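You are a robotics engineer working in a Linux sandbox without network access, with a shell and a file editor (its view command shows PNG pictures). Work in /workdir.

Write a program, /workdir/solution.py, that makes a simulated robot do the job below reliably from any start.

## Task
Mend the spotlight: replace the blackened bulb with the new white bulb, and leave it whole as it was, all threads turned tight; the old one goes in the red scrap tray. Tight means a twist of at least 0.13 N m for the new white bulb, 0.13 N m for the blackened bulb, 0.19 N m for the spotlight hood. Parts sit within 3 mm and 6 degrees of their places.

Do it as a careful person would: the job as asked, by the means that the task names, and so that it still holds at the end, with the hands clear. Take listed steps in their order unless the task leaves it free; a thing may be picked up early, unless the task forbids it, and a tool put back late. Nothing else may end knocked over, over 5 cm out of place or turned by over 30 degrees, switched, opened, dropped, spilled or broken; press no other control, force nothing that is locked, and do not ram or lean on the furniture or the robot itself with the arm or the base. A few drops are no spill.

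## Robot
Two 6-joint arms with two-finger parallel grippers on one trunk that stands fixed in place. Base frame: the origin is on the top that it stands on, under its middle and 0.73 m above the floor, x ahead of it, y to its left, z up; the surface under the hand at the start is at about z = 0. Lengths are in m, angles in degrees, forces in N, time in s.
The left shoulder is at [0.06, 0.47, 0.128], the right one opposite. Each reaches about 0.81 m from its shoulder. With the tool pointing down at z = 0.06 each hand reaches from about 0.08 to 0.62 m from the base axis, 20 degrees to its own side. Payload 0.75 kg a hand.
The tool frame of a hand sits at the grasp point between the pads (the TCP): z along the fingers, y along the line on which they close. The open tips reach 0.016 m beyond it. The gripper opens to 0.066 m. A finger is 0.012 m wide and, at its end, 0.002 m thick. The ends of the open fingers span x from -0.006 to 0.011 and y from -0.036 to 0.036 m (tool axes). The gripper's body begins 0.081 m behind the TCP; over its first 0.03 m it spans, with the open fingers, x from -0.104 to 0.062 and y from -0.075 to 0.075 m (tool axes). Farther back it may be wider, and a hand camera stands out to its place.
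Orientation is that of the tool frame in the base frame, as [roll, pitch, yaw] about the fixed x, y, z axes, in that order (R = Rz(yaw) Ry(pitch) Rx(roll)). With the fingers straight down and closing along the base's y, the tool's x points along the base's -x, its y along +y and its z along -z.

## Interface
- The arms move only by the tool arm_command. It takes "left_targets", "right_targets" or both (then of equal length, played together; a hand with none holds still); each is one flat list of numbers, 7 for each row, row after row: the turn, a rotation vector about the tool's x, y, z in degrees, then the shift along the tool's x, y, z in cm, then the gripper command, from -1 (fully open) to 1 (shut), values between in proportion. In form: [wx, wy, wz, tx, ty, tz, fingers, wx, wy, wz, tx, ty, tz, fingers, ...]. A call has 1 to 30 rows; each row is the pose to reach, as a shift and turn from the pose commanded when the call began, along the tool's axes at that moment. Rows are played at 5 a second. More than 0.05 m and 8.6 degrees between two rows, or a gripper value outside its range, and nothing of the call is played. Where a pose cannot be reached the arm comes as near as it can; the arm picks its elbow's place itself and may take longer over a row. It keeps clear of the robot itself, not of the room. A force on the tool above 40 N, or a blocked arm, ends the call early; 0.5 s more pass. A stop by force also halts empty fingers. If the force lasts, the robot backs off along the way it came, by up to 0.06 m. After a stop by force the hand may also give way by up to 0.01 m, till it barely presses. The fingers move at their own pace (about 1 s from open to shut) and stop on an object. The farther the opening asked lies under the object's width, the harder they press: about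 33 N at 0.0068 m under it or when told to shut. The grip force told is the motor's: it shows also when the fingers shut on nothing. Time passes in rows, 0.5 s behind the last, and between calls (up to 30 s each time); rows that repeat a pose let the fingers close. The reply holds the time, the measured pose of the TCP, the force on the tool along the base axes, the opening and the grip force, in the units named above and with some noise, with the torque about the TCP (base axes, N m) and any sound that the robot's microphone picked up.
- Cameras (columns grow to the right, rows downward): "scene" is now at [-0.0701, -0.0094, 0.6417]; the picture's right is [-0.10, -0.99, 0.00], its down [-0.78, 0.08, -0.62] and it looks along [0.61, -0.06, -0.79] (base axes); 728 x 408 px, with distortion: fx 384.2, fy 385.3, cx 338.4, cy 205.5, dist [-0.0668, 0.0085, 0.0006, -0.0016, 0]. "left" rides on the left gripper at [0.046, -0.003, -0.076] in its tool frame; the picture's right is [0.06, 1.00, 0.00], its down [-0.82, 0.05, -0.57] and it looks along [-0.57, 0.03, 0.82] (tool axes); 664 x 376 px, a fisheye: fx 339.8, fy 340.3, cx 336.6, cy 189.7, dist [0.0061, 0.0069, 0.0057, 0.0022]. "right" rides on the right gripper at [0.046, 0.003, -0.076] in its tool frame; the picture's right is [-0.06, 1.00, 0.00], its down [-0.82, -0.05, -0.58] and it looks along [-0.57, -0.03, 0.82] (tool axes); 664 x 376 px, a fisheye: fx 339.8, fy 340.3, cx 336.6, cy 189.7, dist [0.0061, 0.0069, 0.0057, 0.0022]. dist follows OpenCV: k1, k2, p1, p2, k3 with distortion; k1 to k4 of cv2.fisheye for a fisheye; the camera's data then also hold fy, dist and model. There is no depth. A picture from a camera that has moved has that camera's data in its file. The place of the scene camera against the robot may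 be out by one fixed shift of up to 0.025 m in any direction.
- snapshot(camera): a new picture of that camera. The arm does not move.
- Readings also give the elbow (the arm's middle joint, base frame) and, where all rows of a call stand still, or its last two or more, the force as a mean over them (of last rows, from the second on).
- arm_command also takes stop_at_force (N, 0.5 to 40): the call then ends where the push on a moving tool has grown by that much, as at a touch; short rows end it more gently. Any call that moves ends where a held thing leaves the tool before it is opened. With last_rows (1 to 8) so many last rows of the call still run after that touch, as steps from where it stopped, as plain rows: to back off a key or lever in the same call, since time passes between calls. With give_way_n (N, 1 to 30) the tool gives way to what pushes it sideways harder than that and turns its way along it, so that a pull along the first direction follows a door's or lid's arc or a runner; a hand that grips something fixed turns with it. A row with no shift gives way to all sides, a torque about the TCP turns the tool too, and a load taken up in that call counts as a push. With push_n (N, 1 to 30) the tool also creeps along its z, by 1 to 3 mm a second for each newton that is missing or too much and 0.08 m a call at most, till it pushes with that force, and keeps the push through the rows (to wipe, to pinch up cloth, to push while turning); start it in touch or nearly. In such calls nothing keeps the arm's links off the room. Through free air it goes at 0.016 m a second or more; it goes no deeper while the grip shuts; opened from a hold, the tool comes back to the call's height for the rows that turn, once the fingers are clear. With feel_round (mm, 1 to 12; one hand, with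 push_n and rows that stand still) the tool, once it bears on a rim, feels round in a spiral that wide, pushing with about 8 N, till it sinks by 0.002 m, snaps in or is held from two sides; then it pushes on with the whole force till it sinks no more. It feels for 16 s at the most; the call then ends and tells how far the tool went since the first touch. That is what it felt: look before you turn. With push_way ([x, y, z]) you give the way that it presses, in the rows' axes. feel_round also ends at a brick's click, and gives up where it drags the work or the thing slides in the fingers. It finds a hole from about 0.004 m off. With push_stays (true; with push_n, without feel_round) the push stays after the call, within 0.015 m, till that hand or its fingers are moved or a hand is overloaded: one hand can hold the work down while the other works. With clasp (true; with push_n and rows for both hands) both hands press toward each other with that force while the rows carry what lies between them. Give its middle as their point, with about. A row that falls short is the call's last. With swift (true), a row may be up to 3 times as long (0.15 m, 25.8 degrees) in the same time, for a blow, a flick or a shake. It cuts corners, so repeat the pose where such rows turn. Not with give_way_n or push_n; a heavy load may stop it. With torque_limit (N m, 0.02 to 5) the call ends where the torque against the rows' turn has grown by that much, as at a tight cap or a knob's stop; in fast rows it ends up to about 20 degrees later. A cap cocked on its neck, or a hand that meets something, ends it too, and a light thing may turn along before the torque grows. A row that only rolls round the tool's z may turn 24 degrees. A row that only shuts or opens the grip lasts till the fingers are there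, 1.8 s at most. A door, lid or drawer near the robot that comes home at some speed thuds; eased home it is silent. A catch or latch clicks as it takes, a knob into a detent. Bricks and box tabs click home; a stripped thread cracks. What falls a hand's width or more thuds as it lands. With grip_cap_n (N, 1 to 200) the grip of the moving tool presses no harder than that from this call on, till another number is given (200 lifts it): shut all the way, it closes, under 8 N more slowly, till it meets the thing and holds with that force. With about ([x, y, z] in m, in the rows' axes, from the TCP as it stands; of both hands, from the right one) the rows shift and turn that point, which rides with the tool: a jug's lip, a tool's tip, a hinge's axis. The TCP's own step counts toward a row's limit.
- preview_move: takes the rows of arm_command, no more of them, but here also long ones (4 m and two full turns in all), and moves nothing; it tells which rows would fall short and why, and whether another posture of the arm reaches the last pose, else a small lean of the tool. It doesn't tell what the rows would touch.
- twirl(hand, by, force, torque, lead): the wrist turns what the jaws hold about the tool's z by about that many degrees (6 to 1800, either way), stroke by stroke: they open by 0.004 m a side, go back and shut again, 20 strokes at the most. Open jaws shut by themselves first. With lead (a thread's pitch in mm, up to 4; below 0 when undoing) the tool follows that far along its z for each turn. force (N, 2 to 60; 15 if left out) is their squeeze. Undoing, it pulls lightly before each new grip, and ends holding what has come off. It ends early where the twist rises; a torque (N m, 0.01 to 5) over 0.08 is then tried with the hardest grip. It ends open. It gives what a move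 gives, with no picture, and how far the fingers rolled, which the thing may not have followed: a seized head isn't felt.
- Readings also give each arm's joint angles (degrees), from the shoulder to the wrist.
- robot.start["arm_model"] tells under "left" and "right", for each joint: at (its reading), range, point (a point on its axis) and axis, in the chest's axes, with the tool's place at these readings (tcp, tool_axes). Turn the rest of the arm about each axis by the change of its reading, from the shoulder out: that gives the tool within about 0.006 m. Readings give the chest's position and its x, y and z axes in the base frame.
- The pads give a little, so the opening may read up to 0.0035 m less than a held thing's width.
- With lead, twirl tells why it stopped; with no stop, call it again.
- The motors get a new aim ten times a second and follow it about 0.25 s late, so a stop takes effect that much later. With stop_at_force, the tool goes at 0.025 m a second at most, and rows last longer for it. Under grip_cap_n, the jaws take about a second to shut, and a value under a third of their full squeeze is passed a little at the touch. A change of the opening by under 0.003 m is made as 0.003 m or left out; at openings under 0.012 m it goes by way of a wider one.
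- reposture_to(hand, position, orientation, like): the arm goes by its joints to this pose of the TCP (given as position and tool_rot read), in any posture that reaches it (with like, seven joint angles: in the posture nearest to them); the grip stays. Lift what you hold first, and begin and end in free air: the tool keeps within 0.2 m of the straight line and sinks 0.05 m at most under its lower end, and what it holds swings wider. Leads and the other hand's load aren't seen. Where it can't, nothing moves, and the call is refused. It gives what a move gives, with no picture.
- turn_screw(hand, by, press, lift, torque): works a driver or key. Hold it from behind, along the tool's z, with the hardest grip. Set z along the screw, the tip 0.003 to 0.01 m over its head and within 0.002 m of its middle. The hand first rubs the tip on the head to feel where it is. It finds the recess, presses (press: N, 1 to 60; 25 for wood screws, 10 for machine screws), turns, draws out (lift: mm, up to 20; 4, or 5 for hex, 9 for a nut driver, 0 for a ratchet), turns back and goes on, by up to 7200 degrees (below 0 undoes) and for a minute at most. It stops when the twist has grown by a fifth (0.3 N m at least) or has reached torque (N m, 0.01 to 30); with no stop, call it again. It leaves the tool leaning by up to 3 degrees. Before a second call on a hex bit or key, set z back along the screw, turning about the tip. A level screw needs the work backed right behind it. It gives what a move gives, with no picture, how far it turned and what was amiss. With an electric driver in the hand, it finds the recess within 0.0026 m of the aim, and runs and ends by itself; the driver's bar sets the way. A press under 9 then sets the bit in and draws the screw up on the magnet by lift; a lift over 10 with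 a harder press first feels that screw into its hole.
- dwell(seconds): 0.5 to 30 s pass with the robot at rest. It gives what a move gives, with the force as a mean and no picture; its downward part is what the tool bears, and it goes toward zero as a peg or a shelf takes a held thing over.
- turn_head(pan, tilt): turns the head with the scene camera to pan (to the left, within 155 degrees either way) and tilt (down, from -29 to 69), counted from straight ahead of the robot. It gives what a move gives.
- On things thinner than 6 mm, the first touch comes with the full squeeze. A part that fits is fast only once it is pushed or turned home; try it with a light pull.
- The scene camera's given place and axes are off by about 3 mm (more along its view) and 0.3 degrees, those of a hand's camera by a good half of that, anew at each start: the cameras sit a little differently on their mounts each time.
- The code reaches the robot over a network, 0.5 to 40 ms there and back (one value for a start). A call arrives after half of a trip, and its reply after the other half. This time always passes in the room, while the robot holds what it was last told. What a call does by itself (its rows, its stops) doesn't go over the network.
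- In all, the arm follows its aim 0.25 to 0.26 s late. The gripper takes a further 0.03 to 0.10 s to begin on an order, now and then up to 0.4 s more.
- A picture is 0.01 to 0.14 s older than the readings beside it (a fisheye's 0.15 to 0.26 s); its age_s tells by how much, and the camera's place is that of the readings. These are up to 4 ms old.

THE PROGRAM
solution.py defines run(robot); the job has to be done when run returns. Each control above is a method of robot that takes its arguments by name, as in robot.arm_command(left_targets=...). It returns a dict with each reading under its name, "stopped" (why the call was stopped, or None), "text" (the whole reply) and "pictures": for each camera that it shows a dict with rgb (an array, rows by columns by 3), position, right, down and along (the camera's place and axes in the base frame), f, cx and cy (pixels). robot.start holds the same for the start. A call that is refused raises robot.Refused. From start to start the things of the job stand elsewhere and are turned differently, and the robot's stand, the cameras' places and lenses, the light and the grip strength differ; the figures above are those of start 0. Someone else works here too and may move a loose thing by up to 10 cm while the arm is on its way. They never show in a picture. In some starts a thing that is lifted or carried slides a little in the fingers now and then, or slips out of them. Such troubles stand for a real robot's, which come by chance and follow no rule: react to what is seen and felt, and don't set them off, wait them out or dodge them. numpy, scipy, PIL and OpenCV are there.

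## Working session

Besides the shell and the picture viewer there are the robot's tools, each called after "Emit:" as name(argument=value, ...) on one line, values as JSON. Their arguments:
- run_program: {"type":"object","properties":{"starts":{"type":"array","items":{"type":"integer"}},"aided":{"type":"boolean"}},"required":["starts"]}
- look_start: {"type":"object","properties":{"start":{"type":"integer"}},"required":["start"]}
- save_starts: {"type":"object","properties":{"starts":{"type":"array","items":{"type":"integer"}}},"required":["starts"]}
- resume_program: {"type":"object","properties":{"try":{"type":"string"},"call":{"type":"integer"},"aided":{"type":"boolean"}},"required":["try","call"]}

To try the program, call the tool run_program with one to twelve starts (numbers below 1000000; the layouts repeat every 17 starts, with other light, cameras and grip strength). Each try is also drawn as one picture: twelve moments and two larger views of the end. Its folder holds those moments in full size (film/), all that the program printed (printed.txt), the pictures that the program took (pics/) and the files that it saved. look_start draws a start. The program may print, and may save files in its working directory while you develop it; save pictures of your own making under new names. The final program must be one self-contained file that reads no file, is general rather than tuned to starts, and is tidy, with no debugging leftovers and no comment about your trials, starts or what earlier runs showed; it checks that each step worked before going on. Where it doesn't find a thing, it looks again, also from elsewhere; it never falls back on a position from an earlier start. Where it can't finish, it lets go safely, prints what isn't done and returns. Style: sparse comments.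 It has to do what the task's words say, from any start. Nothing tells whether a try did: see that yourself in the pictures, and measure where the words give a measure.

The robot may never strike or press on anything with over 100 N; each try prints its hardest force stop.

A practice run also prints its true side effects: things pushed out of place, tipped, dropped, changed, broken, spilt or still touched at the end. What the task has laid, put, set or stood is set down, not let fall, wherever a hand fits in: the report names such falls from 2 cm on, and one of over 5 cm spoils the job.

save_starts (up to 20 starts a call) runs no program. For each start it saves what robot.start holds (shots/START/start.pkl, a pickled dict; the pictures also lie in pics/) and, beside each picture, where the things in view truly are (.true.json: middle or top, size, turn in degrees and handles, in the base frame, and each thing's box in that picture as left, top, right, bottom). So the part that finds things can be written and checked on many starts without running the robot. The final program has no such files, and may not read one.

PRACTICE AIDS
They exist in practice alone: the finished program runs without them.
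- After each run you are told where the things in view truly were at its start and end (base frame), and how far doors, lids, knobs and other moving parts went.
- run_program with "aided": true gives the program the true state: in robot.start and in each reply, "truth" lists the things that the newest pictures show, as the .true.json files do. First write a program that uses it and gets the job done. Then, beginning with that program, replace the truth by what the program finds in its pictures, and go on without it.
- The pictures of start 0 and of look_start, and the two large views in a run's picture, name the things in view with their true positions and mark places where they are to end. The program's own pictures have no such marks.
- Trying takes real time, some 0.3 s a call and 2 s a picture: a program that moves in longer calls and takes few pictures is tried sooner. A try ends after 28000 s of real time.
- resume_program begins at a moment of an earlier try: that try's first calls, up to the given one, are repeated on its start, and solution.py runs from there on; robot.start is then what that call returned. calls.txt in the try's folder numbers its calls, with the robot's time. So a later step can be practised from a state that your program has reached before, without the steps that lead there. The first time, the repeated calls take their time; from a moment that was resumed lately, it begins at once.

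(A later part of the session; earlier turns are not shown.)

```bash
cd /workdir && cat src/10_geometry.py src/20_view.py src/30_shapes.py
```

```text
from collections import namedtuple
from itertools import product

import cv2
import numpy as np
from scipy import ndimage
from scipy.spatial.transform import Rotation

X, Y, Z = np.eye(3)
norm = np.linalg.norm


class Trouble(Exception):
    """A step did not come out as it should."""


def unit(v):
    return v / np.maximum(norm(v, axis=-1, keepdims=True), 1e-12)


def turn(vector):
    return cv2.Rodrigues(np.radians(np.asarray(vector, float)))[0]


def turn_vector(R):
    return Rotation.from_matrix(R).as_rotvec(degrees=True)


def angle(a, b):
    return np.degrees(np.arctan2(norm(np.cross(a, b)), a @ b))


def swing(a, b, part=1.0):
    """The shortest turn from direction a toward direction b."""
    return turn(unit(np.cross(a, b)) * angle(a, b) * part)


def heading(yaw):
    return turn(Z * yaw) @ X


def yaw_of(v):
    return np.degrees(np.arctan2(v[1], v[0]))


def level(p, z=0.0):
    return np.array([p[0], p[1], z])


def pointing_down(yaw):
    """Tool orientation with the fingers down and the camera looking toward yaw."""
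    return turn(Z * yaw) @ np.diag([-1.0, 1.0, -1.0])


class Pose(namedtuple('Pose', 'p R')):
    def __matmul__(self, other):
        return Pose(self.at(other.p), self.R @ other.R)

    def at(self, local):
        return np.asarray(local) @ self.R.T + self.p

    def local(self, points):
        return (np.asarray(points) - self.p) @ self.R

    def inverse(self):
        return Pose(-self.p @ self.R, self.R.T)

    def shifted(self, by):
        return Pose(self.p + by, self.R)

    def turned(self, R, about):
        return Pose(about + R @ (self.p - about), R @ self.R)

    def spun(self, by):
        return Pose(self.p, self.R @ turn(Z * by))

    def spun_like(self, other):
        return Pose(self.p, swing(other.axis, self.axis) @ other.R)

    @property
    def axis(self):
        return self.R[:, 2]

    @property
    def yaw(self):
        return yaw_of(self.R[:, 0])


def standing(p, yaw=0.0):
    return Pose(np.array(p, float), turn(Z * yaw))


def leaning(p, along, yaw, tilt):
    """A pose whose axis leans toward yaw and passes through p, that far along it."""
    R = turn(Z * yaw) @ turn(Y * tilt)
    return Pose(p - along * R[:, 2], R)


class Chain:
    """Kinematics of one arm, in its six moving joints."""

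    def __init__(self, model, chest):
        self.moving = [i for i, axis in enumerate(model['axis']) if norm(axis) > 0.5]
        self.at = np.array(model['at'])[self.moving]
        self.range = np.array(model['range'])[self.moving]
        self.point = np.array(model['point'])[self.moving] + chest
        self.axis = unit(np.array(model['axis'])[self.moving])
        self.tcp = np.array(model['tcp']) + chest
        self.tool = Rotation.from_matrix(np.array(model['tool_axes']).T).as_matrix()
        self.shoulder = self.point[1]
        self.sense = np.sign(self.axis[5] @ self.tool[:, 2])

    def frames(self, q):
        R, shift, points, axes = np.eye(3), np.zeros(3), [], []
        for point, axis, change in zip(self.point, self.axis, q - self.at):
            points.append(R @ point + shift)
            axes.append(R @ axis)
            R = R @ turn(axis * change)
            shift = points[-1] - R @ point
        return R @ self.tcp + shift, R @ self.tool, np.array(points), np.array(axes)

    def pose(self, q):
        return Pose(*self.frames(q)[:2])

    def follow(self, p, R, q):
        """Joint angles for a pose, continued from q; None if out of reach."""
        q = np.array(q, float)
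        for _ in range(30):
            here, facing, points, axes = self.frames(q)
            miss = np.r_[p - here, np.radians(turn_vector(R @ facing.T))]
            if np.abs(miss).max() < 1e-5:
                return q
            J = np.hstack([np.cross(axes, here - points), axes]).T
            step = np.degrees(np.linalg.solve(J.T @ J + 1e-6 * np.eye(6), J.T @ miss))
            q += step / max(1, np.abs(step).max() / 25)
        return None

    def solve(self, p, R):
        """Joint angles for a pose, elbow up and well within the limits; else None."""
        to_wrist = p - 0.2 * R[:, 2] - self.shoulder
        if norm(to_wrist) > 0.595 or norm(to_wrist[:2]) < 0.12:
            return None
        q = np.array([yaw_of(to_wrist) * self.axis[0, 2], 0, 90, 0, 90, 0])
        facing = self.pose(q)[1]
        q[5] = self.sense * turn_vector((swing(facing[:, 2], R[:, 2]) @ facing).T @ R)[2]
        q = self.follow(p, R, q)
        if q is None:
            return None
        q[5] = (q[5] + 180) % 360 - 180
        inside = (q > self.range[:, 0] + 5) & (q < self.range[:, 1] - 5)
        return q if inside.all() and q[4] > 10 else None


class View:
    """One picture with its camera. R holds the picture's right, down and along as columns."""

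    def __init__(self, picture):
        self.rgb = np.ascontiguousarray(picture['rgb'])
        self.p = np.array(picture['position'], float)
        self.R = Rotation.from_matrix(np.array([picture['right'], picture['down'], picture['along']]).T).as_matrix()
        self.f = np.array([picture['f'], picture.get('fy', picture['f'])])
        self.c = np.array([picture['cx'], picture['cy']])
        self.dist = np.r_[picture.get('dist', []), np.zeros(5)]
        self.fisheye = picture.get('model') == 'fisheye'
        self.tone = cv2.GaussianBlur(self.rgb @ np.float32([0.7, 0.3, 0]), (0, 0), 0.8)
        self.gradient = np.dstack(np.gradient(self.tone)[::-1])
        self.clear = np.zeros(self.tone.shape, np.float32)
        self.clear[3:-3, 3:-3] = 1

    def pixels(self, local):
        x, y, z = np.moveaxis(local, -1, 0)
        k = self.dist
        if self.fisheye:
            r = np.maximum(np.hypot(x, y), 1e-12)
            a = np.arctan2(r, z)
            gain = a * np.polyval([k[3], k[2], k[1], k[0], 1], a * a) / r
            u, v = x * gain, y * gain
        else:
            x, y = x / np.maximum(z, 1e-3), y / np.maximum(z, 1e-3)
            s = x * x + y * y
            gain = np.polyval([k[4], k[1], k[0], 1], s)
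            u = x * gain + 2 * k[2] * x * y + k[3] * (s + 2 * x * x)
            v = y * gain + 2 * k[3] * x * y + k[2] * (s + 2 * y * y)
        return np.stack([u, v], -1) * self.f + self.c

    def project(self, points):
        return self.pixels((np.asarray(points) - self.p) @ self.R)

    def rays(self, uv):
        uv = np.asarray(uv, float)
        flat = (uv - self.c) / self.f
        for _ in range(10):
            r = norm(flat, axis=-1, keepdims=True)
            parts = (unit(flat) * np.sin(r), np.cos(r)) if self.fisheye else (flat, np.ones_like(r))
            local = np.concatenate(parts, -1)
            flat = flat + (uv - self.pixels(local)) / self.f
        return unit(local) @ self.R.T

    def on_level(self, uv, z):
        rays = self.rays(uv)
        return self.p + rays * (z - self.p[2]) / rays[..., 2:]

    def covered(self, hulls, margin=3):
        """The part of the picture that the hulls of these sets of points cover."""
        mask = np.zeros(self.tone.shape, np.uint8)
        for points in hulls:
            hull = cv2.convexHull(self.project(points).round().astype(np.int32))
            cv2.fillConvexPoly(mask, hull, 1)
            cv2.polylines(mask, [hull], True, 1, 2 * margin)
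        return mask > 0

    def blank(self, *hulls):
        self.clear[self.covered(hulls)] = 0

    def edge_offsets(self, uv, normal, sign, reach):
        """How far along each normal the best edge of that sign lies, and how clear it is (0 to 1)."""
        steps = np.arange(-reach - 1, reach + 1.01, 0.25)
        line = uv[:, None] + steps[:, None] * normal[:, None]
        beside = normal[:, None, ::-1] * [1, -1]
        profile = np.mean([sample(self.tone, line + k * beside, cv2.INTER_CUBIC) for k in (-1, 0, 1)], 0)
        slope, steps = signed(profile[:, 4:] - profile[:, :-4], sign[:, None]), steps[3:-3]
        peaks = slope[:, 1:-1] * ((slope[:, 1:-1] >= slope[:, 2:]) & (slope[:, 1:-1] >= slope[:, :-2]))
        peaks = np.maximum(peaks - 1.5, 0)
        best = (np.sqrt(peaks) * np.exp(-0.5 * (steps / reach) ** 2)).argmax(1)
        strength = peaks[np.arange(len(best)), best]
        facing = (unit(sample(self.gradient, uv + steps[best, None] * normal)) * normal).sum(1)
        return steps[best], strength / np.hypot(strength, 3) * facing ** 4


def sample(image, uv, how=cv2.INTER_LINEAR):
    if not uv.size:
        return np.zeros(uv.shape[:-1] + image.shape[2:])
    flat = np.float32(uv).reshape(-1, uv.shape[-2], 2)
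    return cv2.remap(image, flat, None, how, borderMode=cv2.BORDER_REPLICATE).reshape(uv.shape[:-1] + image.shape[2:])


def signed(slope, sign):
    return np.where(sign == 0, np.abs(slope), slope * sign)


def edges(points, along, across, sign, side=0):
    """Rows of point, direction of the edge, direction across it, the sign of the step in brightness,
    and the side from which the edge shows. 0 stands for either."""
    flags = np.ones((len(points), 1))
    return np.hstack([*np.broadcast_arrays(points, along, across), flags * np.c_[sign], flags * side])


def circle(count):
    a = np.linspace(0, 2 * np.pi, count, endpoint=False)
    return np.c_[np.cos(a), np.sin(a), 0 * a]


def ring(radius, z, sign, side=0, count=48, centre=(0, 0), across=None):
    out = circle(count)
    return edges(level(centre, z) + radius * out, np.cross(Z, out), out if across is None else across, sign, side)


def line(a, b, across, sign, count, side=0):
    a, b = np.array(a, float), np.array(b, float)
    return edges(a + np.linspace(0.05, 0.95, count)[:, None] * (b - a), unit(b - a), across, sign, side)


class Shape:
    """A thing's visible edges, and the profile (radius, z) that is turned about its z axis."""

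    def __init__(self, profile, marks, outline=None):
        self.profile, self.marks, self.outline = np.array(profile, float), np.vstack(marks), outline
        self.radius, self.height = self.profile.max(0)

    def holds(self, points):
        radius = np.interp(points[..., 2], self.profile[:, 1], self.profile[:, 0], 0, 0)
        return norm(points[..., :2], axis=-1) < radius - 0.0003

    def hides(self, points, eye):
        sight = unit(eye - points)
        nearest = -(points[:, :2] * sight[:, :2]).sum(1) / ((sight[:, :2] ** 2).sum(1) + 1e-12)
        levels = (self.profile[:, 1] - points[:, 2:]) / (sight[:, 2:] + 1e-12)
        far = np.clip(np.c_[nearest, levels - 1e-5, levels + 1e-5], 0.001, norm(eye - points, axis=1)[:, None])
        behind = self.holds(points[:, None] + sight[:, None] * far[..., None]).any(1)
        return np.where(self.holds(points), sight[:, 2] < 0.5, behind)

    def contour(self, eye):
        """Where the turned surface grazes the line of sight."""
        run = np.diff(self.profile, axis=0)
        slants = np.arctan2(-run[:, 0], run[:, 1])
        rows = []
        for start, step, slant, onward, sign in zip(self.profile, run, slants, np.r_[slants[1:], 1.5], self.outline):
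            if sign is not None:
                rows += [(*(start + unit(step) * s), slant, sign) for s in np.arange(0.0005, norm(step), 0.001)]
                rows += [(*(start + step), a, sign) for a in np.arange(slant, onward, 0.03)]
        r, z, slant, sign = np.array(rows).T
        cosine = (r - np.tan(slant) * (eye[2] - z)) / max(norm(eye[:2]), 1e-9)
        r, z, slant, sign, cosine = (np.tile(v[np.abs(cosine) < 1], 2) for v in (r, z, slant, sign, cosine))
        a = np.arctan2(eye[1], eye[0]) + np.arccos(cosine) * np.repeat([1, -1], len(r) // 2)
        points = np.c_[r * np.cos(a), r * np.sin(a), z]
        normals = np.c_[np.cos(slant) * np.cos(a), np.cos(slant) * np.sin(a), np.sin(slant)]
        return edges(points, unit(np.cross(normals, eye - points)), normals, sign)

    def seen_from(self, eye):
        found = np.vstack([self.marks, self.contour(eye)]) if self.outline else self.marks
        facing = ((eye - found[:, :3]) * found[:, 6:9]).sum(1) * found[:, 10] >= 0
        return found[facing & ~self.hides(found[:, :3], eye)]

    def hulls(self):
        """The corners of its convex slices."""
        rims = np.array([circle(24) * r + Z * z for r, z in self.profile])
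        return np.hstack([rims[:-1], rims[1:]])


def trace(view, shape, pose):
    """A shape's edges in a picture: points in space, pixels, normals in the picture and signs."""
    found = shape.seen_from(pose.local(view.p))
    cells = np.round(view.project(pose.at(found[:, :3])) / 2.5) @ [1, 4096]
    found = found[np.sort(np.unique(cells, return_index=True)[1])]
    points = pose.at(found[:, :3])
    uv = view.project(points)
    along, across = (view.project(points + 1e-4 * found[:, i:i + 3] @ pose.R.T) - uv for i in (3, 6))
    normal = unit(along[:, ::-1] * [1, -1])
    normal[(normal * across).sum(1) < 0] *= -1
    return points, uv, normal, found[:, 9]


def refine(view, shape, guess, slack, reaches=(6, 4, 3, 2, 2)):
    """Lay a shape's edges on the picture's. slack is how far (m, degrees) the guess may be out.

    Gives the pose and how well the edges agree (0 to 1)."""
    pose, total = guess, np.zeros(6)
    prior = np.diag(np.r_[np.ones(3) * slack[0], np.ones(3) * np.radians(slack[1])] ** -2.0)
    for reach in reaches:
        points, uv, normal, sign = trace(view, shape, pose)
        shown = sample(view.clear, uv) > 0.5
        if shown.sum() < 12:
            return guess, 0.0
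        offset, clarity = view.edge_offsets(uv, normal, sign, reach)
        clarity *= shown & (sample(view.clear, uv + offset[:, None] * normal) > 0.5)
        pivot = pose.at(Z * shape.height)
        pull = np.stack([((view.project(points + 1e-5 * e) - uv) * normal).sum(1) for e in (X, Y, Z)], 1) / 1e-5
        J, step = np.hstack([pull, np.cross(points - pivot, pull)]), np.zeros(6)
        for scale in reach * np.array([1, 0.6, 0.4, 0.25, 0.25, 0.25]):
            weighted = J.T * clarity / (scale ** 2 + (offset - J @ step) ** 2) / 8
            step = np.linalg.solve(weighted @ J + prior, weighted @ offset - prior @ total)
        total += step
        pose = pose.turned(turn(np.degrees(step[3:])), pivot).shifted(step[:3])
    return pose, clarity @ np.exp(-0.5 * (offset - J @ step) ** 2) / max(shown.sum(), 0.3 * len(shown))


def polish(view, shape, fit, slack, rounds=3):
    """Try the fit again from poses around it, to get off a wrong edge."""
    for _ in range(rounds):
        pose, score = fit
        top = pose.at(Z * shape.height)
        seeds = [pose.turned(turn(by * way), top) for by in (6, 13) for way in circle(5) @ pose.R.T]
        seeds += [pose.shifted(k * way) for k in (-1, 1) for way in (0.06 * (top - view.p), 0.003 * pose.axis)]
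        fit = max([fit] + [refine(view, shape, seed, slack) for seed in seeds], key=lambda entry: entry[1])
        if fit[1] < score + 0.02:
            break
    return fit


def sweep(view, shape, guesses, span, count=3):
    """Slide each guess over the level within span; gives the places where the edges agree best."""
    scale = view.f[0] / norm(guesses[0].at(Z * shape.height) - view.p)
    blur = float(np.clip(span * scale / 14, 1.2, 5))
    soft = cv2.GaussianBlur(np.log(view.tone + 30), (0, 0), blur)
    slope = np.dstack(np.gradient(soft)[::-1]) * blur * view.clear[..., None]
    slope /= norm(slope, axis=-1, keepdims=True) + 0.06
    ticks = np.arange(-span, span + 1e-9, 1.3 * blur / scale)
    shifts = np.stack(np.meshgrid(ticks, ticks, [0.0]), -1).reshape(-1, 3)
    ranked = []
    for guess in guesses:
        points, _, normal, sign = (v[::2] for v in trace(view, shape, guess))
        seen = sample(slope, view.project(points + shifts[:, None]))
        stray = np.abs((seen * normal[:, ::-1] * [1, -1]).sum(-1))
        score = (signed((seen * normal).sum(-1), sign) - stray).sum(1) / max(len(points), 1)
        peaks = score == ndimage.maximum_filter(score.reshape(len(ticks), -1), 5).ravel()
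        ranked += [(score[i], guess.shifted(shifts[i])) for i in np.flatnonzero(peaks)]
    return [pose for _, pose in sorted(ranked, key=lambda entry: -entry[0])[:count]]


def locate(view, shape, guesses, span, slack, reaches=(8, 6, 4, 3, 2, 2), count=4):
    fits = [refine(view, shape, seed, slack, reaches) for seed in sweep(view, shape, guesses, span, count)]
    return max(fits, key=lambda fit: fit[1])


def finger_edges(side):
    def at(x, y, z):
        return x, side * (0.033 + y), z
    return np.vstack([line(at(0.0079, 0.0023, 0.0176), at(0.0145, 0.0163, -0.015), X, 1, 16),
                      line(at(0.007, 0, 0.0157), at(-0.0003, 0, 0.0157), Z, 1, 12),
                      line(at(-0.0013, 0, 0.0157), at(-0.0065, 0, -0.015), -X, 1, 16)])


def finger_hull(side, opening):
    tip = np.array([[0.0085, 0, 0.016], [0.0085, 0.003, 0.016], [-0.0013, 0, 0.016], [-0.0013, 0.003, 0.016]])
    root = np.array([[0.026, 0, -0.07], [0.026, 0.04, -0.07], [-0.017, 0, -0.07], [-0.017, 0.04, -0.07]])
    points = np.linspace(tip, root, 30).reshape(-1, 3)
    return (points + Y * opening / 2) * [1, side, 1]


def rectangle(x0, x1, half, z, sign, side):
    corners = np.array([[x0, -half, z], [x1, -half, z], [x1, half, z], [x0, half, z], [x0, -half, z]])
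    return np.vstack([line(a, b, np.cross(unit(b - a), Z) - 0.2 * Z, sign, 40, side)
                      for a, b in zip(corners, corners[1:])])


def hood_rings(z, count=48):
    top = z + 0.051
    band = [ring(0.0291, z + up, sign, count=count, across=Z) for up, sign in ((0.03975, 1), (0.01985, -1))]
    return [ring(0.029, top, 0, count=min(count, 96)), ring(0.0204, top, 0), ring(0.0183, top - 0.0019, 0, -1), *band]


def glass_rings(top):
    return [ring(0.0165, top, -1, 1), ring(0.0165, top - 0.0038, -1, -1)]


def lens_rings(top):
    return glass_rings(top) + [ring(0.0245, top, 1, -1), ring(0.0245, top, -1, 1), ring(0.0165, top, 1, -1)]


def collar_rings(z, count=48):
    return [ring(0.0245, z, 0, count=count), ring(0.0215, z, 0, count=count)]


def bulb_shape(sign):
    """A bulb whose cap is brighter (1) or darker (-1) than what is around it, and so looks larger or smaller."""
    r = 0.0193 + 0.0002 * sign
    profile = [(0.003, 0.002), (0.0066, 0.0044), (0.0066, 0.019), (0.0068, 0.022), (0.0091, 0.0297), (r, 0.0447),
               (r, 0.0496), (r, 0.0576), (0.0122, 0.0622), (0, 0.064)]
    marks = [ring(r, 0.0496, sign, count=120, across=Z), ring(r, 0.0574, 0, count=40, across=Z)]
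    return Shape(profile, marks, [None, 0, None, 0, 0, 0, -sign, -sign, -sign])


def lamp_with(shape, z):
    """The lamp with its uppermost part at that height."""
    if shape is HOOD:
        return Shape([(0.029, 0.01), (0.029, z + HOOD.height)], PLATE + hood_rings(z) + glass_rings(LENS_TOP))
    if shape in (COLLAR, LENS, LENS_ON_COLLAR):
        top = z + shape.height
        rings = collar_rings(top, 96) if shape is COLLAR else lens_rings(top)
        return Shape(BARREL + [(shape.radius, top)], PLATE + rings + [ring(0.0291, 0.0572, 0)])
    marks = shape.marks + np.eye(11)[2] * z
    head = shape.profile[6:] + [0, z]
    return Shape(BARREL + [(shape.radius, NECK_TOP - 0.0004), *head], PLATE + [NECK[:432:3], marks[:120:2]],
                 [None] * 5 + shape.outline[6:])


NECK_TOP, LENS_TOP = 0.068, 0.107
HOOD_SEAT, HOOD_PITCH = 0.060, 0.0015
BULB_SEAT, BULB_PITCH = 0.026, 0.00282
TURNS = 3

FINGERS = Shape([(0, 0), (0, 0.01)], [finger_edges(1), finger_edges(-1)])
PLATE = [rectangle(-0.0502, 0.14, 0.08, 0.009, 1, -1), rectangle(-0.0502, 0.14, 0.08, 0.009, -1, 1),
         ring(0.0363, 0.0237, 0, count=40, centre=(0.082, 0))]
BARREL = [(0.029, 0.01), (0.029, 0.057), (0.025, 0.058), (0.025, NECK_TOP - 0.0005)]
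NECK = np.vstack([ring(r, z, sign, count=144) for r, z, sign in
                  ((0.0291, 0.0572, 0), (0.0252, 0.0675, 0), (0.0218, 0.0678, 1), (0.021, 0.067, 1))])
OPEN_LAMP = Shape(BARREL, PLATE + [NECK])
HOOD = Shape([(0.029, 0), (0.029, 0.051)],
             hood_rings(0, 180) + [ring(0.029, -1e-4, 0, count=96), ring(0.0264, -1e-4, 0)], [0])
COLLAR = Shape([(0.0245, 0), (0.0245, 0.028)], collar_rings(-1e-4, 144) + collar_rings(0.0281, 144), [0])
LENS = Shape([(0.021, 0), (0.021, 0.0059), (0.0245, 0.006), (0.0245, 0.017)],
             lens_rings(0.017) + [ring(0.0246, 0.006, -1, across=Z)], [None, None, 0])
LENS_ON_COLLAR = Shape([(0.0245, 0), (0.0245, 0.039)],
                       lens_rings(0.039) + [ring(0.0245, 0.028, -1, across=Z)] + collar_rings(-1e-4), [0])
NEW_BULB, OLD_BULB, SHADED_BULB = bulb_shape(1), bulb_shape(-1), bulb_shape(0)
HOLDER = Shape([(0.02, 0.008), (0.02, 0.03)], [ring(0.02, 0.03, -1), ring(0.0075, 0.03, 1, count=16)])
WHOLE_LAMP = lamp_with(HOOD, HOOD_SEAT)
LAMP_BASE = Shape([(0.03, 0.01), (0.03, 0.116)], PLATE)


class Solid(namedtuple('Solid', 'x y half_x half_y radius height')):
    """An upright block with rounded corners."""

    def distance(self, points):
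        out = np.abs(points[..., :2] - self[:2]) - self[2:4]
        beside = norm(np.maximum(out, 0), axis=-1) + np.minimum(out.max(-1), 0) - self.radius
        above = points[..., 2] - self.height
        return np.where((beside > 0) & (above > 0), np.hypot(beside, above), np.maximum(beside, above))

    def hull(self):
        rim = circle(24) * self.radius + np.sign(circle(24)) * level(self[2:4]) + level(self)
        return np.vstack([rim, rim + Z * self.height])


PLATE_SOLID = Solid(0.045, 0, 0.095, 0.08, 0, 0.009)
FOOT_SOLIDS = [Solid(0.082, 0, 0, 0, 0.037, 0.024), Solid(0.082, 0, 0.01, 0.065, 0, 0.032),
               Solid(0.055, 0, 0.027, 0, 0.008, 0.046)]
BOARD_SOLID, RING_SOLID = Solid(0, 0, 0, 0, 0.064, 0.008), Solid(0, 0, 0, 0, 0.02, 0.03)
TRAY_FLOOR = Solid(0, 0, 0.07, 0.06, 0, 0.004)
TRAY_WALLS = [wall for side in (1, -1) for wall in (Solid(side * 0.068, 0, 0, 0.058, 0.002, 0.03),
                                                    Solid(0, side * 0.058, 0.068, 0, 0.002, 0.03))]


def box_points(x0, x1, half, z0, z1):
    return np.stack(np.meshgrid(np.linspace(x0, x1, 9), np.linspace(-half, half, 7), np.linspace(z0, z1, 4)),
                    -1).reshape(-1, 3)


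HAND = np.vstack([box_points(-0.04, 0.04, 0.077, -0.075, -0.15), box_points(-0.106, 0.064, 0.035, -0.075, -0.12),
                  box_points(-0.05, 0.05, 0.05, -0.15, -0.27)])


class Part:
    """A round part of the lamp. waist is where along its axis it is gripped, seat its height when it is home.

    rests are the tilts at which it is sought and laid on the table, each with the height of the waist."""

    STRAIGHT_HOLD, SLANT_HOLD = (0.001, 0, 0.0105), (0.003, 0, 0.002)

    def __init__(self, name, shape, waist, seat, squeeze, pitch=0.0, twist=0.0, tilts=(0,)):
        self.name, self.shape, self.shape_in_hand, self.waist, self.seat = name, shape, shape, waist, seat
        self.squeeze, self.pitch, self.twist = squeeze, pitch, twist
        self.threshold = seat + TURNS * pitch
        self.opening = min(2 * shape.radius + 0.012, 0.066)
        self.rests = [(tilt, {0: waist, 90: shape.radius, 180: shape.height - waist}[tilt]) for tilt in tilts]
        self.pose, self.proud, self.not_at = None, 0.0, []

    def grip(self, lean=0.0):
        """Its pose in the tool frame, with its lower end leaning toward the camera."""
        R = turn(Y * lean) @ np.diag([1.0, -1.0, -1.0])
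        return Pose((self.SLANT_HOLD if lean % 180 else self.STRAIGHT_HOLD) - self.waist * R[:, 2], R)

    def all_grips(self):
        """Each grip with its merit: first those in which it can be stood up, last the one by its two ends."""
        by_ends = Pose(np.array([0.003, self.shape.height / 2, self.shape.radius + 0.007]), turn(X * 90))
        return [*((self.grip(lean), -abs(lean) / 50) for lean in (0, 38, 45, 52, -38)),
                *((self.grip(lean), -4) for lean in (90, -90, 142, -128, -135, -142)),
                (self.grip(180), -6), (by_ends, -6), (by_ends.turned(turn(Z * 180), 0.003 * X), -6)]

    def width_in(self, grip):
        return self.shape.height if abs(grip.axis[1]) > 0.7 else 2 * self.shape.radius

    @property
    def stands_on_table(self):
        return self.pose is not None and self.pose.p[2] < 0.012 and angle(self.pose.axis, Z) < 5

    def shows_whole(self, grip):
        return True

    def resting(self, p, tilt, height):
        return [leaning(level(p, height), self.waist, yaw, tilt) for yaw in range(0, 360, 15 if tilt % 180 else 360)]

    def likely_poses(self, p):
        return [pose for rest in self.rests for pose in self.resting(p, *rest)]

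    def solid(self):
        half = self.shape.height / 2
        top = self.pose.at(self.shape.hulls())[..., 2].max()
        return (standing(level(self.pose.at(Z * half)), yaw_of(self.pose.axis)),
                Solid(0, 0, 0.7 * half * norm(self.pose.axis[:2]), 0, self.shape.radius, top))


class Bulb(Part):
    SLANT_HOLD = (0.003, 0, 0.0105)

    def __init__(self, name, shape):
        super().__init__(name, shape, 0.051, BULB_SEAT, 28, BULB_PITCH, 0.32)
        self.shape_in_hand, self.rests = SHADED_BULB, [(74, 0.02), (54, 0.032)]

    def all_grips(self):
        leans = (0, 38, 45, 52, 65, 80, 95, 128, 135, 142)
        return [(self.grip(side * lean), -lean / 30) for side in (1, -1) for lean in leans]

    def shows_whole(self, grip):
        """Whether the hand's camera sees the screw base past the head."""
        return grip.p[0] > 0.015

    def likely_poses(self, p):
        return [pose for rest in ((74, 0.02), (74, 0.028), (85, 0.02), (0, 0.059)) for pose in self.resting(p, *rest)]
```

```bash
cd /workdir && cat src/35_survey.py src/40_arm.py
```

```text
CELL = 0.005
GRID = np.stack(np.meshgrid(np.arange(-0.1, 0.7, CELL), np.arange(-0.8, 0.8, CELL), 0.0, indexing='ij'), -1)[:, :, 0]
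IN_REACH = (np.abs(GRID[..., 0] - 0.265) < 0.295) & (np.abs(GRID[..., 1]) < 0.6) & (norm(GRID, axis=-1) > 0.04)


def depth_in(region):
    return CELL * ndimage.distance_transform_edt(region)


def in_grid(values, points):
    index = np.clip(np.round((points[..., :2] - GRID[0, 0, :2]) / CELL), 0, np.array(values.shape) - 1).astype(int)
    return values[index[..., 0], index[..., 1]]


def blobs(mask, least, most):
    count, labels, stats, _ = cv2.connectedComponentsWithStats(mask.astype(np.uint8))
    return [np.argwhere(labels == i)[:, ::-1] for i in range(1, count) if least <= stats[i, cv2.CC_STAT_AREA] <= most]


def best_of(fits, least):
    pose, score = max(fits, key=lambda fit: fit[1], default=(None, 0))
    log('best_of', sorted(np.round([f[1] for f in fits], 2))[::-1][:3])  # DEV
    return pose if score > least else None


class Survey:
    """The table as the head camera shows it."""

    def __init__(self, view):
        self.view = view
        colour = np.log(cv2.GaussianBlur(np.float32(view.rgb), (0, 0), 1.5) + 4)
        middle = GRID[(np.abs(GRID[..., 0] - 0.25) < 0.17) & (np.abs(GRID[..., 1]) < 0.35)]
        colour -= np.median(sample(colour, view.project(middle)), 0)
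        even = np.hypot(*np.gradient(colour.mean(2))) < 0.018
        plain = ndimage.binary_opening(even & (np.ptp(colour, axis=2) < 0.25) & (colour.mean(2) > -0.9), iterations=3)
        labels = ndimage.label(plain)[0]
        self.bare = plain & (np.bincount(labels.ravel()) > 6000)[labels] & (view.clear > 0)
        share = np.float32(self.bare)[..., None] + 1e-4
        colour -= cv2.GaussianBlur(colour * share, (0, 0), 30) / cv2.GaussianBlur(share, (0, 0), 30)[..., None]
        self.light = colour.mean(2)
        self.red, self.blue = colour[..., 0] - colour[..., 1], colour[..., 2] - colour[..., 1]
        self.scarlet = (self.red > 0.5) & (self.blue > -0.25)

    def on_table(self, mask):
        return sample(np.float32(mask), self.view.project(GRID))

    def places(self, mask, least, most, z=0.025):
        found = [self.view.on_level(blob.mean(0), z) for blob in blobs(mask, least, most)]
        return [p for p in found if in_grid(IN_REACH, p)]

    def lamp(self):
        bluish = (self.blue - self.red > 0.08) & (np.abs(self.light + 0.6) < 0.5) & (self.view.clear > 0)
        beyond_post = GRID[..., 0] > 0.05
        share = cv2.GaussianBlur(self.on_table(bluish) * beyond_post, (0, 0), 0.045 / CELL)
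        peaks = (share == ndimage.maximum_filter(share, 9)) & (share > 0.1)
        fits = []
        for middle in GRID[peaks][np.argsort(-share[peaks])[:3]]:
            guesses = [standing(middle, yaw) for yaw in range(0, 360, 6)]
            fits.append(locate(self.view, LAMP_BASE, guesses, 0.06, (0.03, 1), count=12))
        return best_of(fits, 0.65)

    def tray(self):
        found = blobs(self.scarlet, 300, np.inf)
        if not found:
            return None
        middle, sides, yaw = cv2.minAreaRect(np.float32(self.view.on_level(max(found, key=len), 0.015)[:, :2]))
        log('tray', np.round(sides, 3))  # DEV
        return standing(level(middle), yaw + 90 * (sides[1] > sides[0])) if min(sides) > 0.1 else None

    def holder(self):
        tops = self.places((self.red > 0.15) & (self.blue < -0.25), 80, 1500, RING_SOLID.height)
        fits = [locate(self.view, HOLDER, [standing(level(p))], 0.01, (0.003, 1), (3, 2, 2)) for p in tops]
        return best_of(fits, 0.6)

    def unknown(self, hulls):
        """Where the table is neither bare nor under one of the known things, whose hulls are given."""
        return self.on_table(~self.bare & ~self.view.covered(hulls, 6)) > 0.5

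    def heights(self, hulls):
        """How high the large unknown things may stand."""
        unknown = self.unknown(hulls)
        return 3 * depth_in(unknown & (depth_in(depth_in(unknown) < 0.06) < 0.075))

    def strays(self, hulls, heights):
        """Places of small unknown things."""
        depth = cv2.GaussianBlur(depth_in(self.unknown(hulls) & (heights == 0)), (0, 0), 1)
        bright = ndimage.binary_opening((np.abs(self.red - self.blue) < 0.25) & (self.light > 0.1))
        found = [*GRID[(depth == ndimage.maximum_filter(depth, 7)) & (depth > 0.016)], *self.places(bright, 30, 1500)]
        return [p for p in found if in_grid(IN_REACH & (heights < 0.06), p)]

    def clutter(self, heights):
        """Places all over whatever is low and not bare table."""
        covered = ndimage.uniform_filter(self.on_table(~self.bare), 8) > 0.3
        return list(GRID[::8, ::8][(covered & IN_REACH & (heights < 0.06))[::8, ::8]])

    def candidates(self, part, places, near):
        """How a loose part may lie near these places, the likeliest first."""
        fits = [locate(self.view, part.shape, part.likely_poses(p), 0.022, (0.002, 8), (3, 2, 2), 10) for p in places]
        found, waist = [], Z * part.waist
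        for pose, score in sorted(fits, key=lambda fit: 0.3 * norm(fit[0].p - near) - fit[1]):
            if score > 0.2 and all(norm(pose.at(waist) - other.at(waist)) > 0.02 for other in found):
                found.append(pose)
                log('candidate', score, pose.at(waist)) if len(found) < 5 else 0  # DEV
        return found

    def tray_moved(self, tray):
        near, at = (self.view.covered([tray.at(Solid(0, 0, 0.07, 0.06, rim, 0.03).hull())]) for rim in (0.1, 0.012))
        log('tray outside', (self.scarlet & near & ~at).sum())  # DEV
        return (self.scarlet & near & ~at).sum() > 150

    def tray_filled(self, tray):
        inside = self.view.covered([tray.at(Solid(0, 0, 0.058, 0.048, 0, 0.002).hull() + 0.022 * Z)], 1)
        log('tray filled', ndimage.binary_opening(inside & ~self.scarlet, iterations=2).sum())  # DEV
        return ndimage.binary_opening(inside & ~self.scarlet, iterations=2).sum() > 50

    def room(self):
        """The distance from each place on the table to the nearest thing."""
        return depth_in(self.on_table(self.bare) > 0.5)


class Arm:
    """One arm. Its pose is that of its readings, corrected by what its camera has shown."""

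    FRICTION = np.array([0.17, 0.75, 0.35, 0.08, 0.12, 0.1])
    OPEN, CRUISE = 0.066, 0.17

    def __init__(self, robot, side):
        self.robot, self.side = robot, side
        self.chain = Chain(robot.start['arm_model'][side], np.array(robot.start['chest position']))
        self.read(robot.start)
        self.aim, self.stopped, self.opening = self.q.copy(), None, self.OPEN
        self.offset, self.sag, self.lead = np.zeros((3, 6))
        self.mount = self.held = self.grip = None

    def read(self, reply):
        def value(name):
            return np.array(reply[f'{self.side}_{name}'], float)
        self.reading = Pose(value('position'), Rotation.from_euler('xyz', value('tool_rot'), degrees=True).as_matrix())
        rough = value('joint angles')[self.chain.moving]
        fine = self.chain.follow(*self.reading, rough)
        self.q = rough if fine is None else fine
        self.force, self.twist = value('wrist_force'), -value('wrist_torque') @ self.reading.axis
        self.width = float(value('gripper_width'))

    @property
    def pose(self):
        return self.chain.pose(self.q + self.offset)

    @property
    def load(self):
        """The pose of the held part."""
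        return self.pose @ self.grip

    @property
    def wrist(self):
        """How far the wrist is rolled in the sense that tightens."""
        return self.q[5] * self.chain.sense

    @property
    def has_lost_hold(self):
        return self.held is not None and self.width < 0.01

    def solve(self, pose):
        q = self.chain.solve(*pose)
        return None if q is None else q - self.offset

    def send(self, rows, aim, **options):
        grip = float(np.clip(1 - 2 * self.opening / self.OPEN, -1, 1))
        targets = [float(x) for row in rows for x in (*row, grip)]
        reply = self.robot.arm_command(**{self.side + '_targets': targets}, **options)
        self.read(reply)
        self.stopped = reply['stopped'] or ('out of reach' if 'out of reach' in reply['text'] else None)
        self.aim = self.q.copy() if self.stopped else aim
        if self.has_lost_hold and np.any(rows):
            raise Trouble(f'the {self.held.name} has slipped out of the fingers')
        return not self.stopped

    def play(self, aims, **options):
        for first in range(0, len(aims), 20):
            batch = aims[first:first + 20]
            p0, R0 = self.chain.pose(self.aim)
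            rows = [np.r_[turn_vector(R0.T @ R), 100 * R0.T @ (p - p0)] for p, R in map(self.chain.pose, batch)]
            if not self.send(rows, batch[-1], **options):
                return False
        return True

    def path(self, goal, stride):
        """Joint angles along the straight way to goal, the wrist rolling evenly."""
        (p0, R0), (p1, R1) = self.chain.pose(self.q), self.chain.pose(goal)
        count = int(max(norm(p1 - p0) / stride, angle(R0[:, 2], R1[:, 2]) / 5)) + 1
        while True:
            q, way = self.q, [self.q]
            for part in np.linspace(0, 1, count + 1)[1:]:
                q = self.chain.follow(p0 + (p1 - p0) * part, swing(R0[:, 2], R1[:, 2], part) @ R0, q)
                if q is None or count > 300:
                    raise Trouble(f'the {self.side} arm has no straight way to its goal')
                way.append(np.r_[q[:5], self.q[5] + (goal[5] - self.q[5]) * part])
            facings = [self.chain.pose(q).R for q in way]
            widest = max(norm(turn_vector(a.T @ b)) for a, b in zip(facings, facings[1:]))
            if widest < 6:
                return way
            count = int(count * widest / 5.8) + 1

    def move(self, pose, stride=0.03, aside=(0, 0), rest=False):
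        """One straight move; the aim makes up for each joint's sag and leads it by its friction.

        aside is a small level shift that is left to the wrist, whose joints stick least.
        With rest, the other joints are left without a lead, so that they don't creep."""
        goal = self.solve(pose)
        if goal is None:
            raise Trouble(f'the {self.side} arm does not reach {np.round(pose.p, 3)}')
        if not self.stopped:
            self.sag = self.aim - self.lead - self.q
        self.lead[:3] *= not rest
        here, _, points, axes = self.chain.frames(goal)
        levers = np.cross(axes, here - points)[3:5, :2].T
        self.sag[3:5] += np.degrees(np.linalg.pinv(levers, 0.1) @ aside[:2])
        way, aims = self.path(goal, stride), []
        for before, q in zip(way, way[1:]):
            self.lead = np.clip(self.lead + 12 * self.FRICTION * (q - before), -self.FRICTION, self.FRICTION)
            aims.append(q + self.sag + self.lead)
        if not self.play(aims):
            raise Trouble(f'the {self.side} arm was stopped: {self.stopped}')

    def miss(self, pose):
        """How far the fingers, or the lower end of what they hold, are from where pose would put them."""
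        point = self.grip.p if self.held else np.zeros(3)
        return pose.at(point) - self.pose.at(point)

    def settle(self, pose, within=0.0006):
        for _ in range(12):
            miss = self.miss(pose)
            if norm(miss[:2]) > max(within, 0.002) or abs(miss[2]) > max(within, 0.0013) \
                    or norm(turn_vector(pose.R.T @ self.pose.R)) > 1.2:
                self.move(pose, 0.01)
                log('  settle', -1000 * self.miss(pose), turn_vector(self.pose.R @ pose.R.T), self.force)  # DEV
            elif norm(miss[:2]) > within:
                self.move(self.pose, aside=0.8 * miss, rest=True)
                log('  trim', -1000 * self.miss(pose), turn_vector(self.pose.R @ pose.R.T), self.force)  # DEV
            else:
                break

    def feel(self, by, force, line=None):
        """Go up or down that far in short steps, unless something resists with that force; tells whether it did.

        With line, a pose, the tool is kept plumb with it."""
        start, sign = self.pose.p[2], np.sign(by)
        for _ in range(int(abs(by) / 0.001) + 12):
            if sign * (self.pose.p[2] - start - by) > 0:
                return False
            self.move(self.pose.shifted(sign * 0.002 * Z), aside=0.7 * self.miss(line or self.pose))
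            log('  feel', -1000 * self.miss(line or self.pose)[:2], 1000 * (self.pose.p[2] - start), self.force)  # DEV
            if -sign * self.force[2] > force:
                break
        return True

    def above(self, pose):
        """The pose at carrying height, righted and drawn in as far as is needed to reach it."""
        raised, inward = level(pose.p, max(pose.p[2], self.CRUISE)), unit(level(self.chain.shoulder - pose.p))
        options = [Pose(raised + by * inward, swing(pose.axis, -Z, part) @ pose.R).spun(spin)
                   for part, by, spin in product((0, 0.25, 0.5, 1), np.arange(0, 0.1, 0.01), (0, 12, -12))]
        return next((option for option in options if self.solve(option) is not None), options[0])

    def rise(self):
        if self.pose.p[2] < self.CRUISE - 0.01:
            self.move(self.above(self.pose), 0.02)

    def travel(self, goal):
        """Go over everything on the table, and round the head's post."""
        self.rise()
        here, there = self.pose, self.above(goal)
        run = level(there.p - here.p)
        part = -here.p @ run / max(run @ run, 1e-9)
        nearest = level(here.p) + part * run
        if 0 < part < 1 and norm(nearest) < 0.14:
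            self.move(self.above(Pose(0.16 * unit(nearest), swing(here.axis, there.axis, part) @ here.R)))
        self.move(there)
        if norm(there.p - goal.p) > 0.002:
            self.move(goal, 0.015)

    def anchor(self):
        """Make the commanded pose a known one."""
        p, R = self.chain.pose(self.aim)
        orientation = Rotation.from_matrix(R).as_euler('xyz', degrees=True)
        like = np.zeros(7)
        like[self.chain.moving] = self.aim
        self.read(self.robot.reposture_to(hand=self.side, position=p.tolist(), orientation=orientation.tolist(),
                                          like=like.tolist()))

    def jaws(self, opening, **options):
        self.opening = opening
        return self.send([np.zeros(6)], self.aim, **options)

    def roll(self, by, advance=0.0, pace=20.0, **options):
        count = int(abs(by) / pace) + 1
        rows = [np.array([0, 0, by, 0, 0, 100 * advance]) * (i + 1) / count for i in range(count)]
        aim = self.aim + np.eye(6)[5] * by * self.chain.sense
        p, R = self.chain.pose(aim)
        done = self.send(rows, self.chain.follow(p + advance * R[:, 2], R, aim), **options)
        log('  roll', by, self.wrist, self.twist, self.force, self.width, 1000 * self.pose.p)  # DEV
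        return done

    def pause(self, seconds=0.5):
        self.read(self.robot.dwell(seconds=seconds))

    def snapshot(self):
        self.pause()
        return View(self.robot.snapshot(camera=self.side)['pictures'][self.side])

    def find_camera(self):
        """Place the camera on the hand by the outline of the open fingers."""
        view = self.snapshot()
        view.p, view.R = given = self.reading.inverse() @ Pose(view.p, view.R)
        fingers, score = locate(view, FINGERS, [standing((0, 0, 0))], 0.006, (0.003, 0.2))
        log('fingers', self.side, 1000 * fingers.p, score)  # DEV
        if score < 0.5:
            raise Trouble(f'the {self.side} camera does not show the fingers')
        self.mount = fingers.inverse() @ given

    def look(self):
        view = self.snapshot()
        view.p, view.R = self.pose @ self.mount
        view.blank(*(self.pose.at(finger_hull(side, self.width)) for side in (1, -1)))
        keep(view, self)  # DEV
        return view
```

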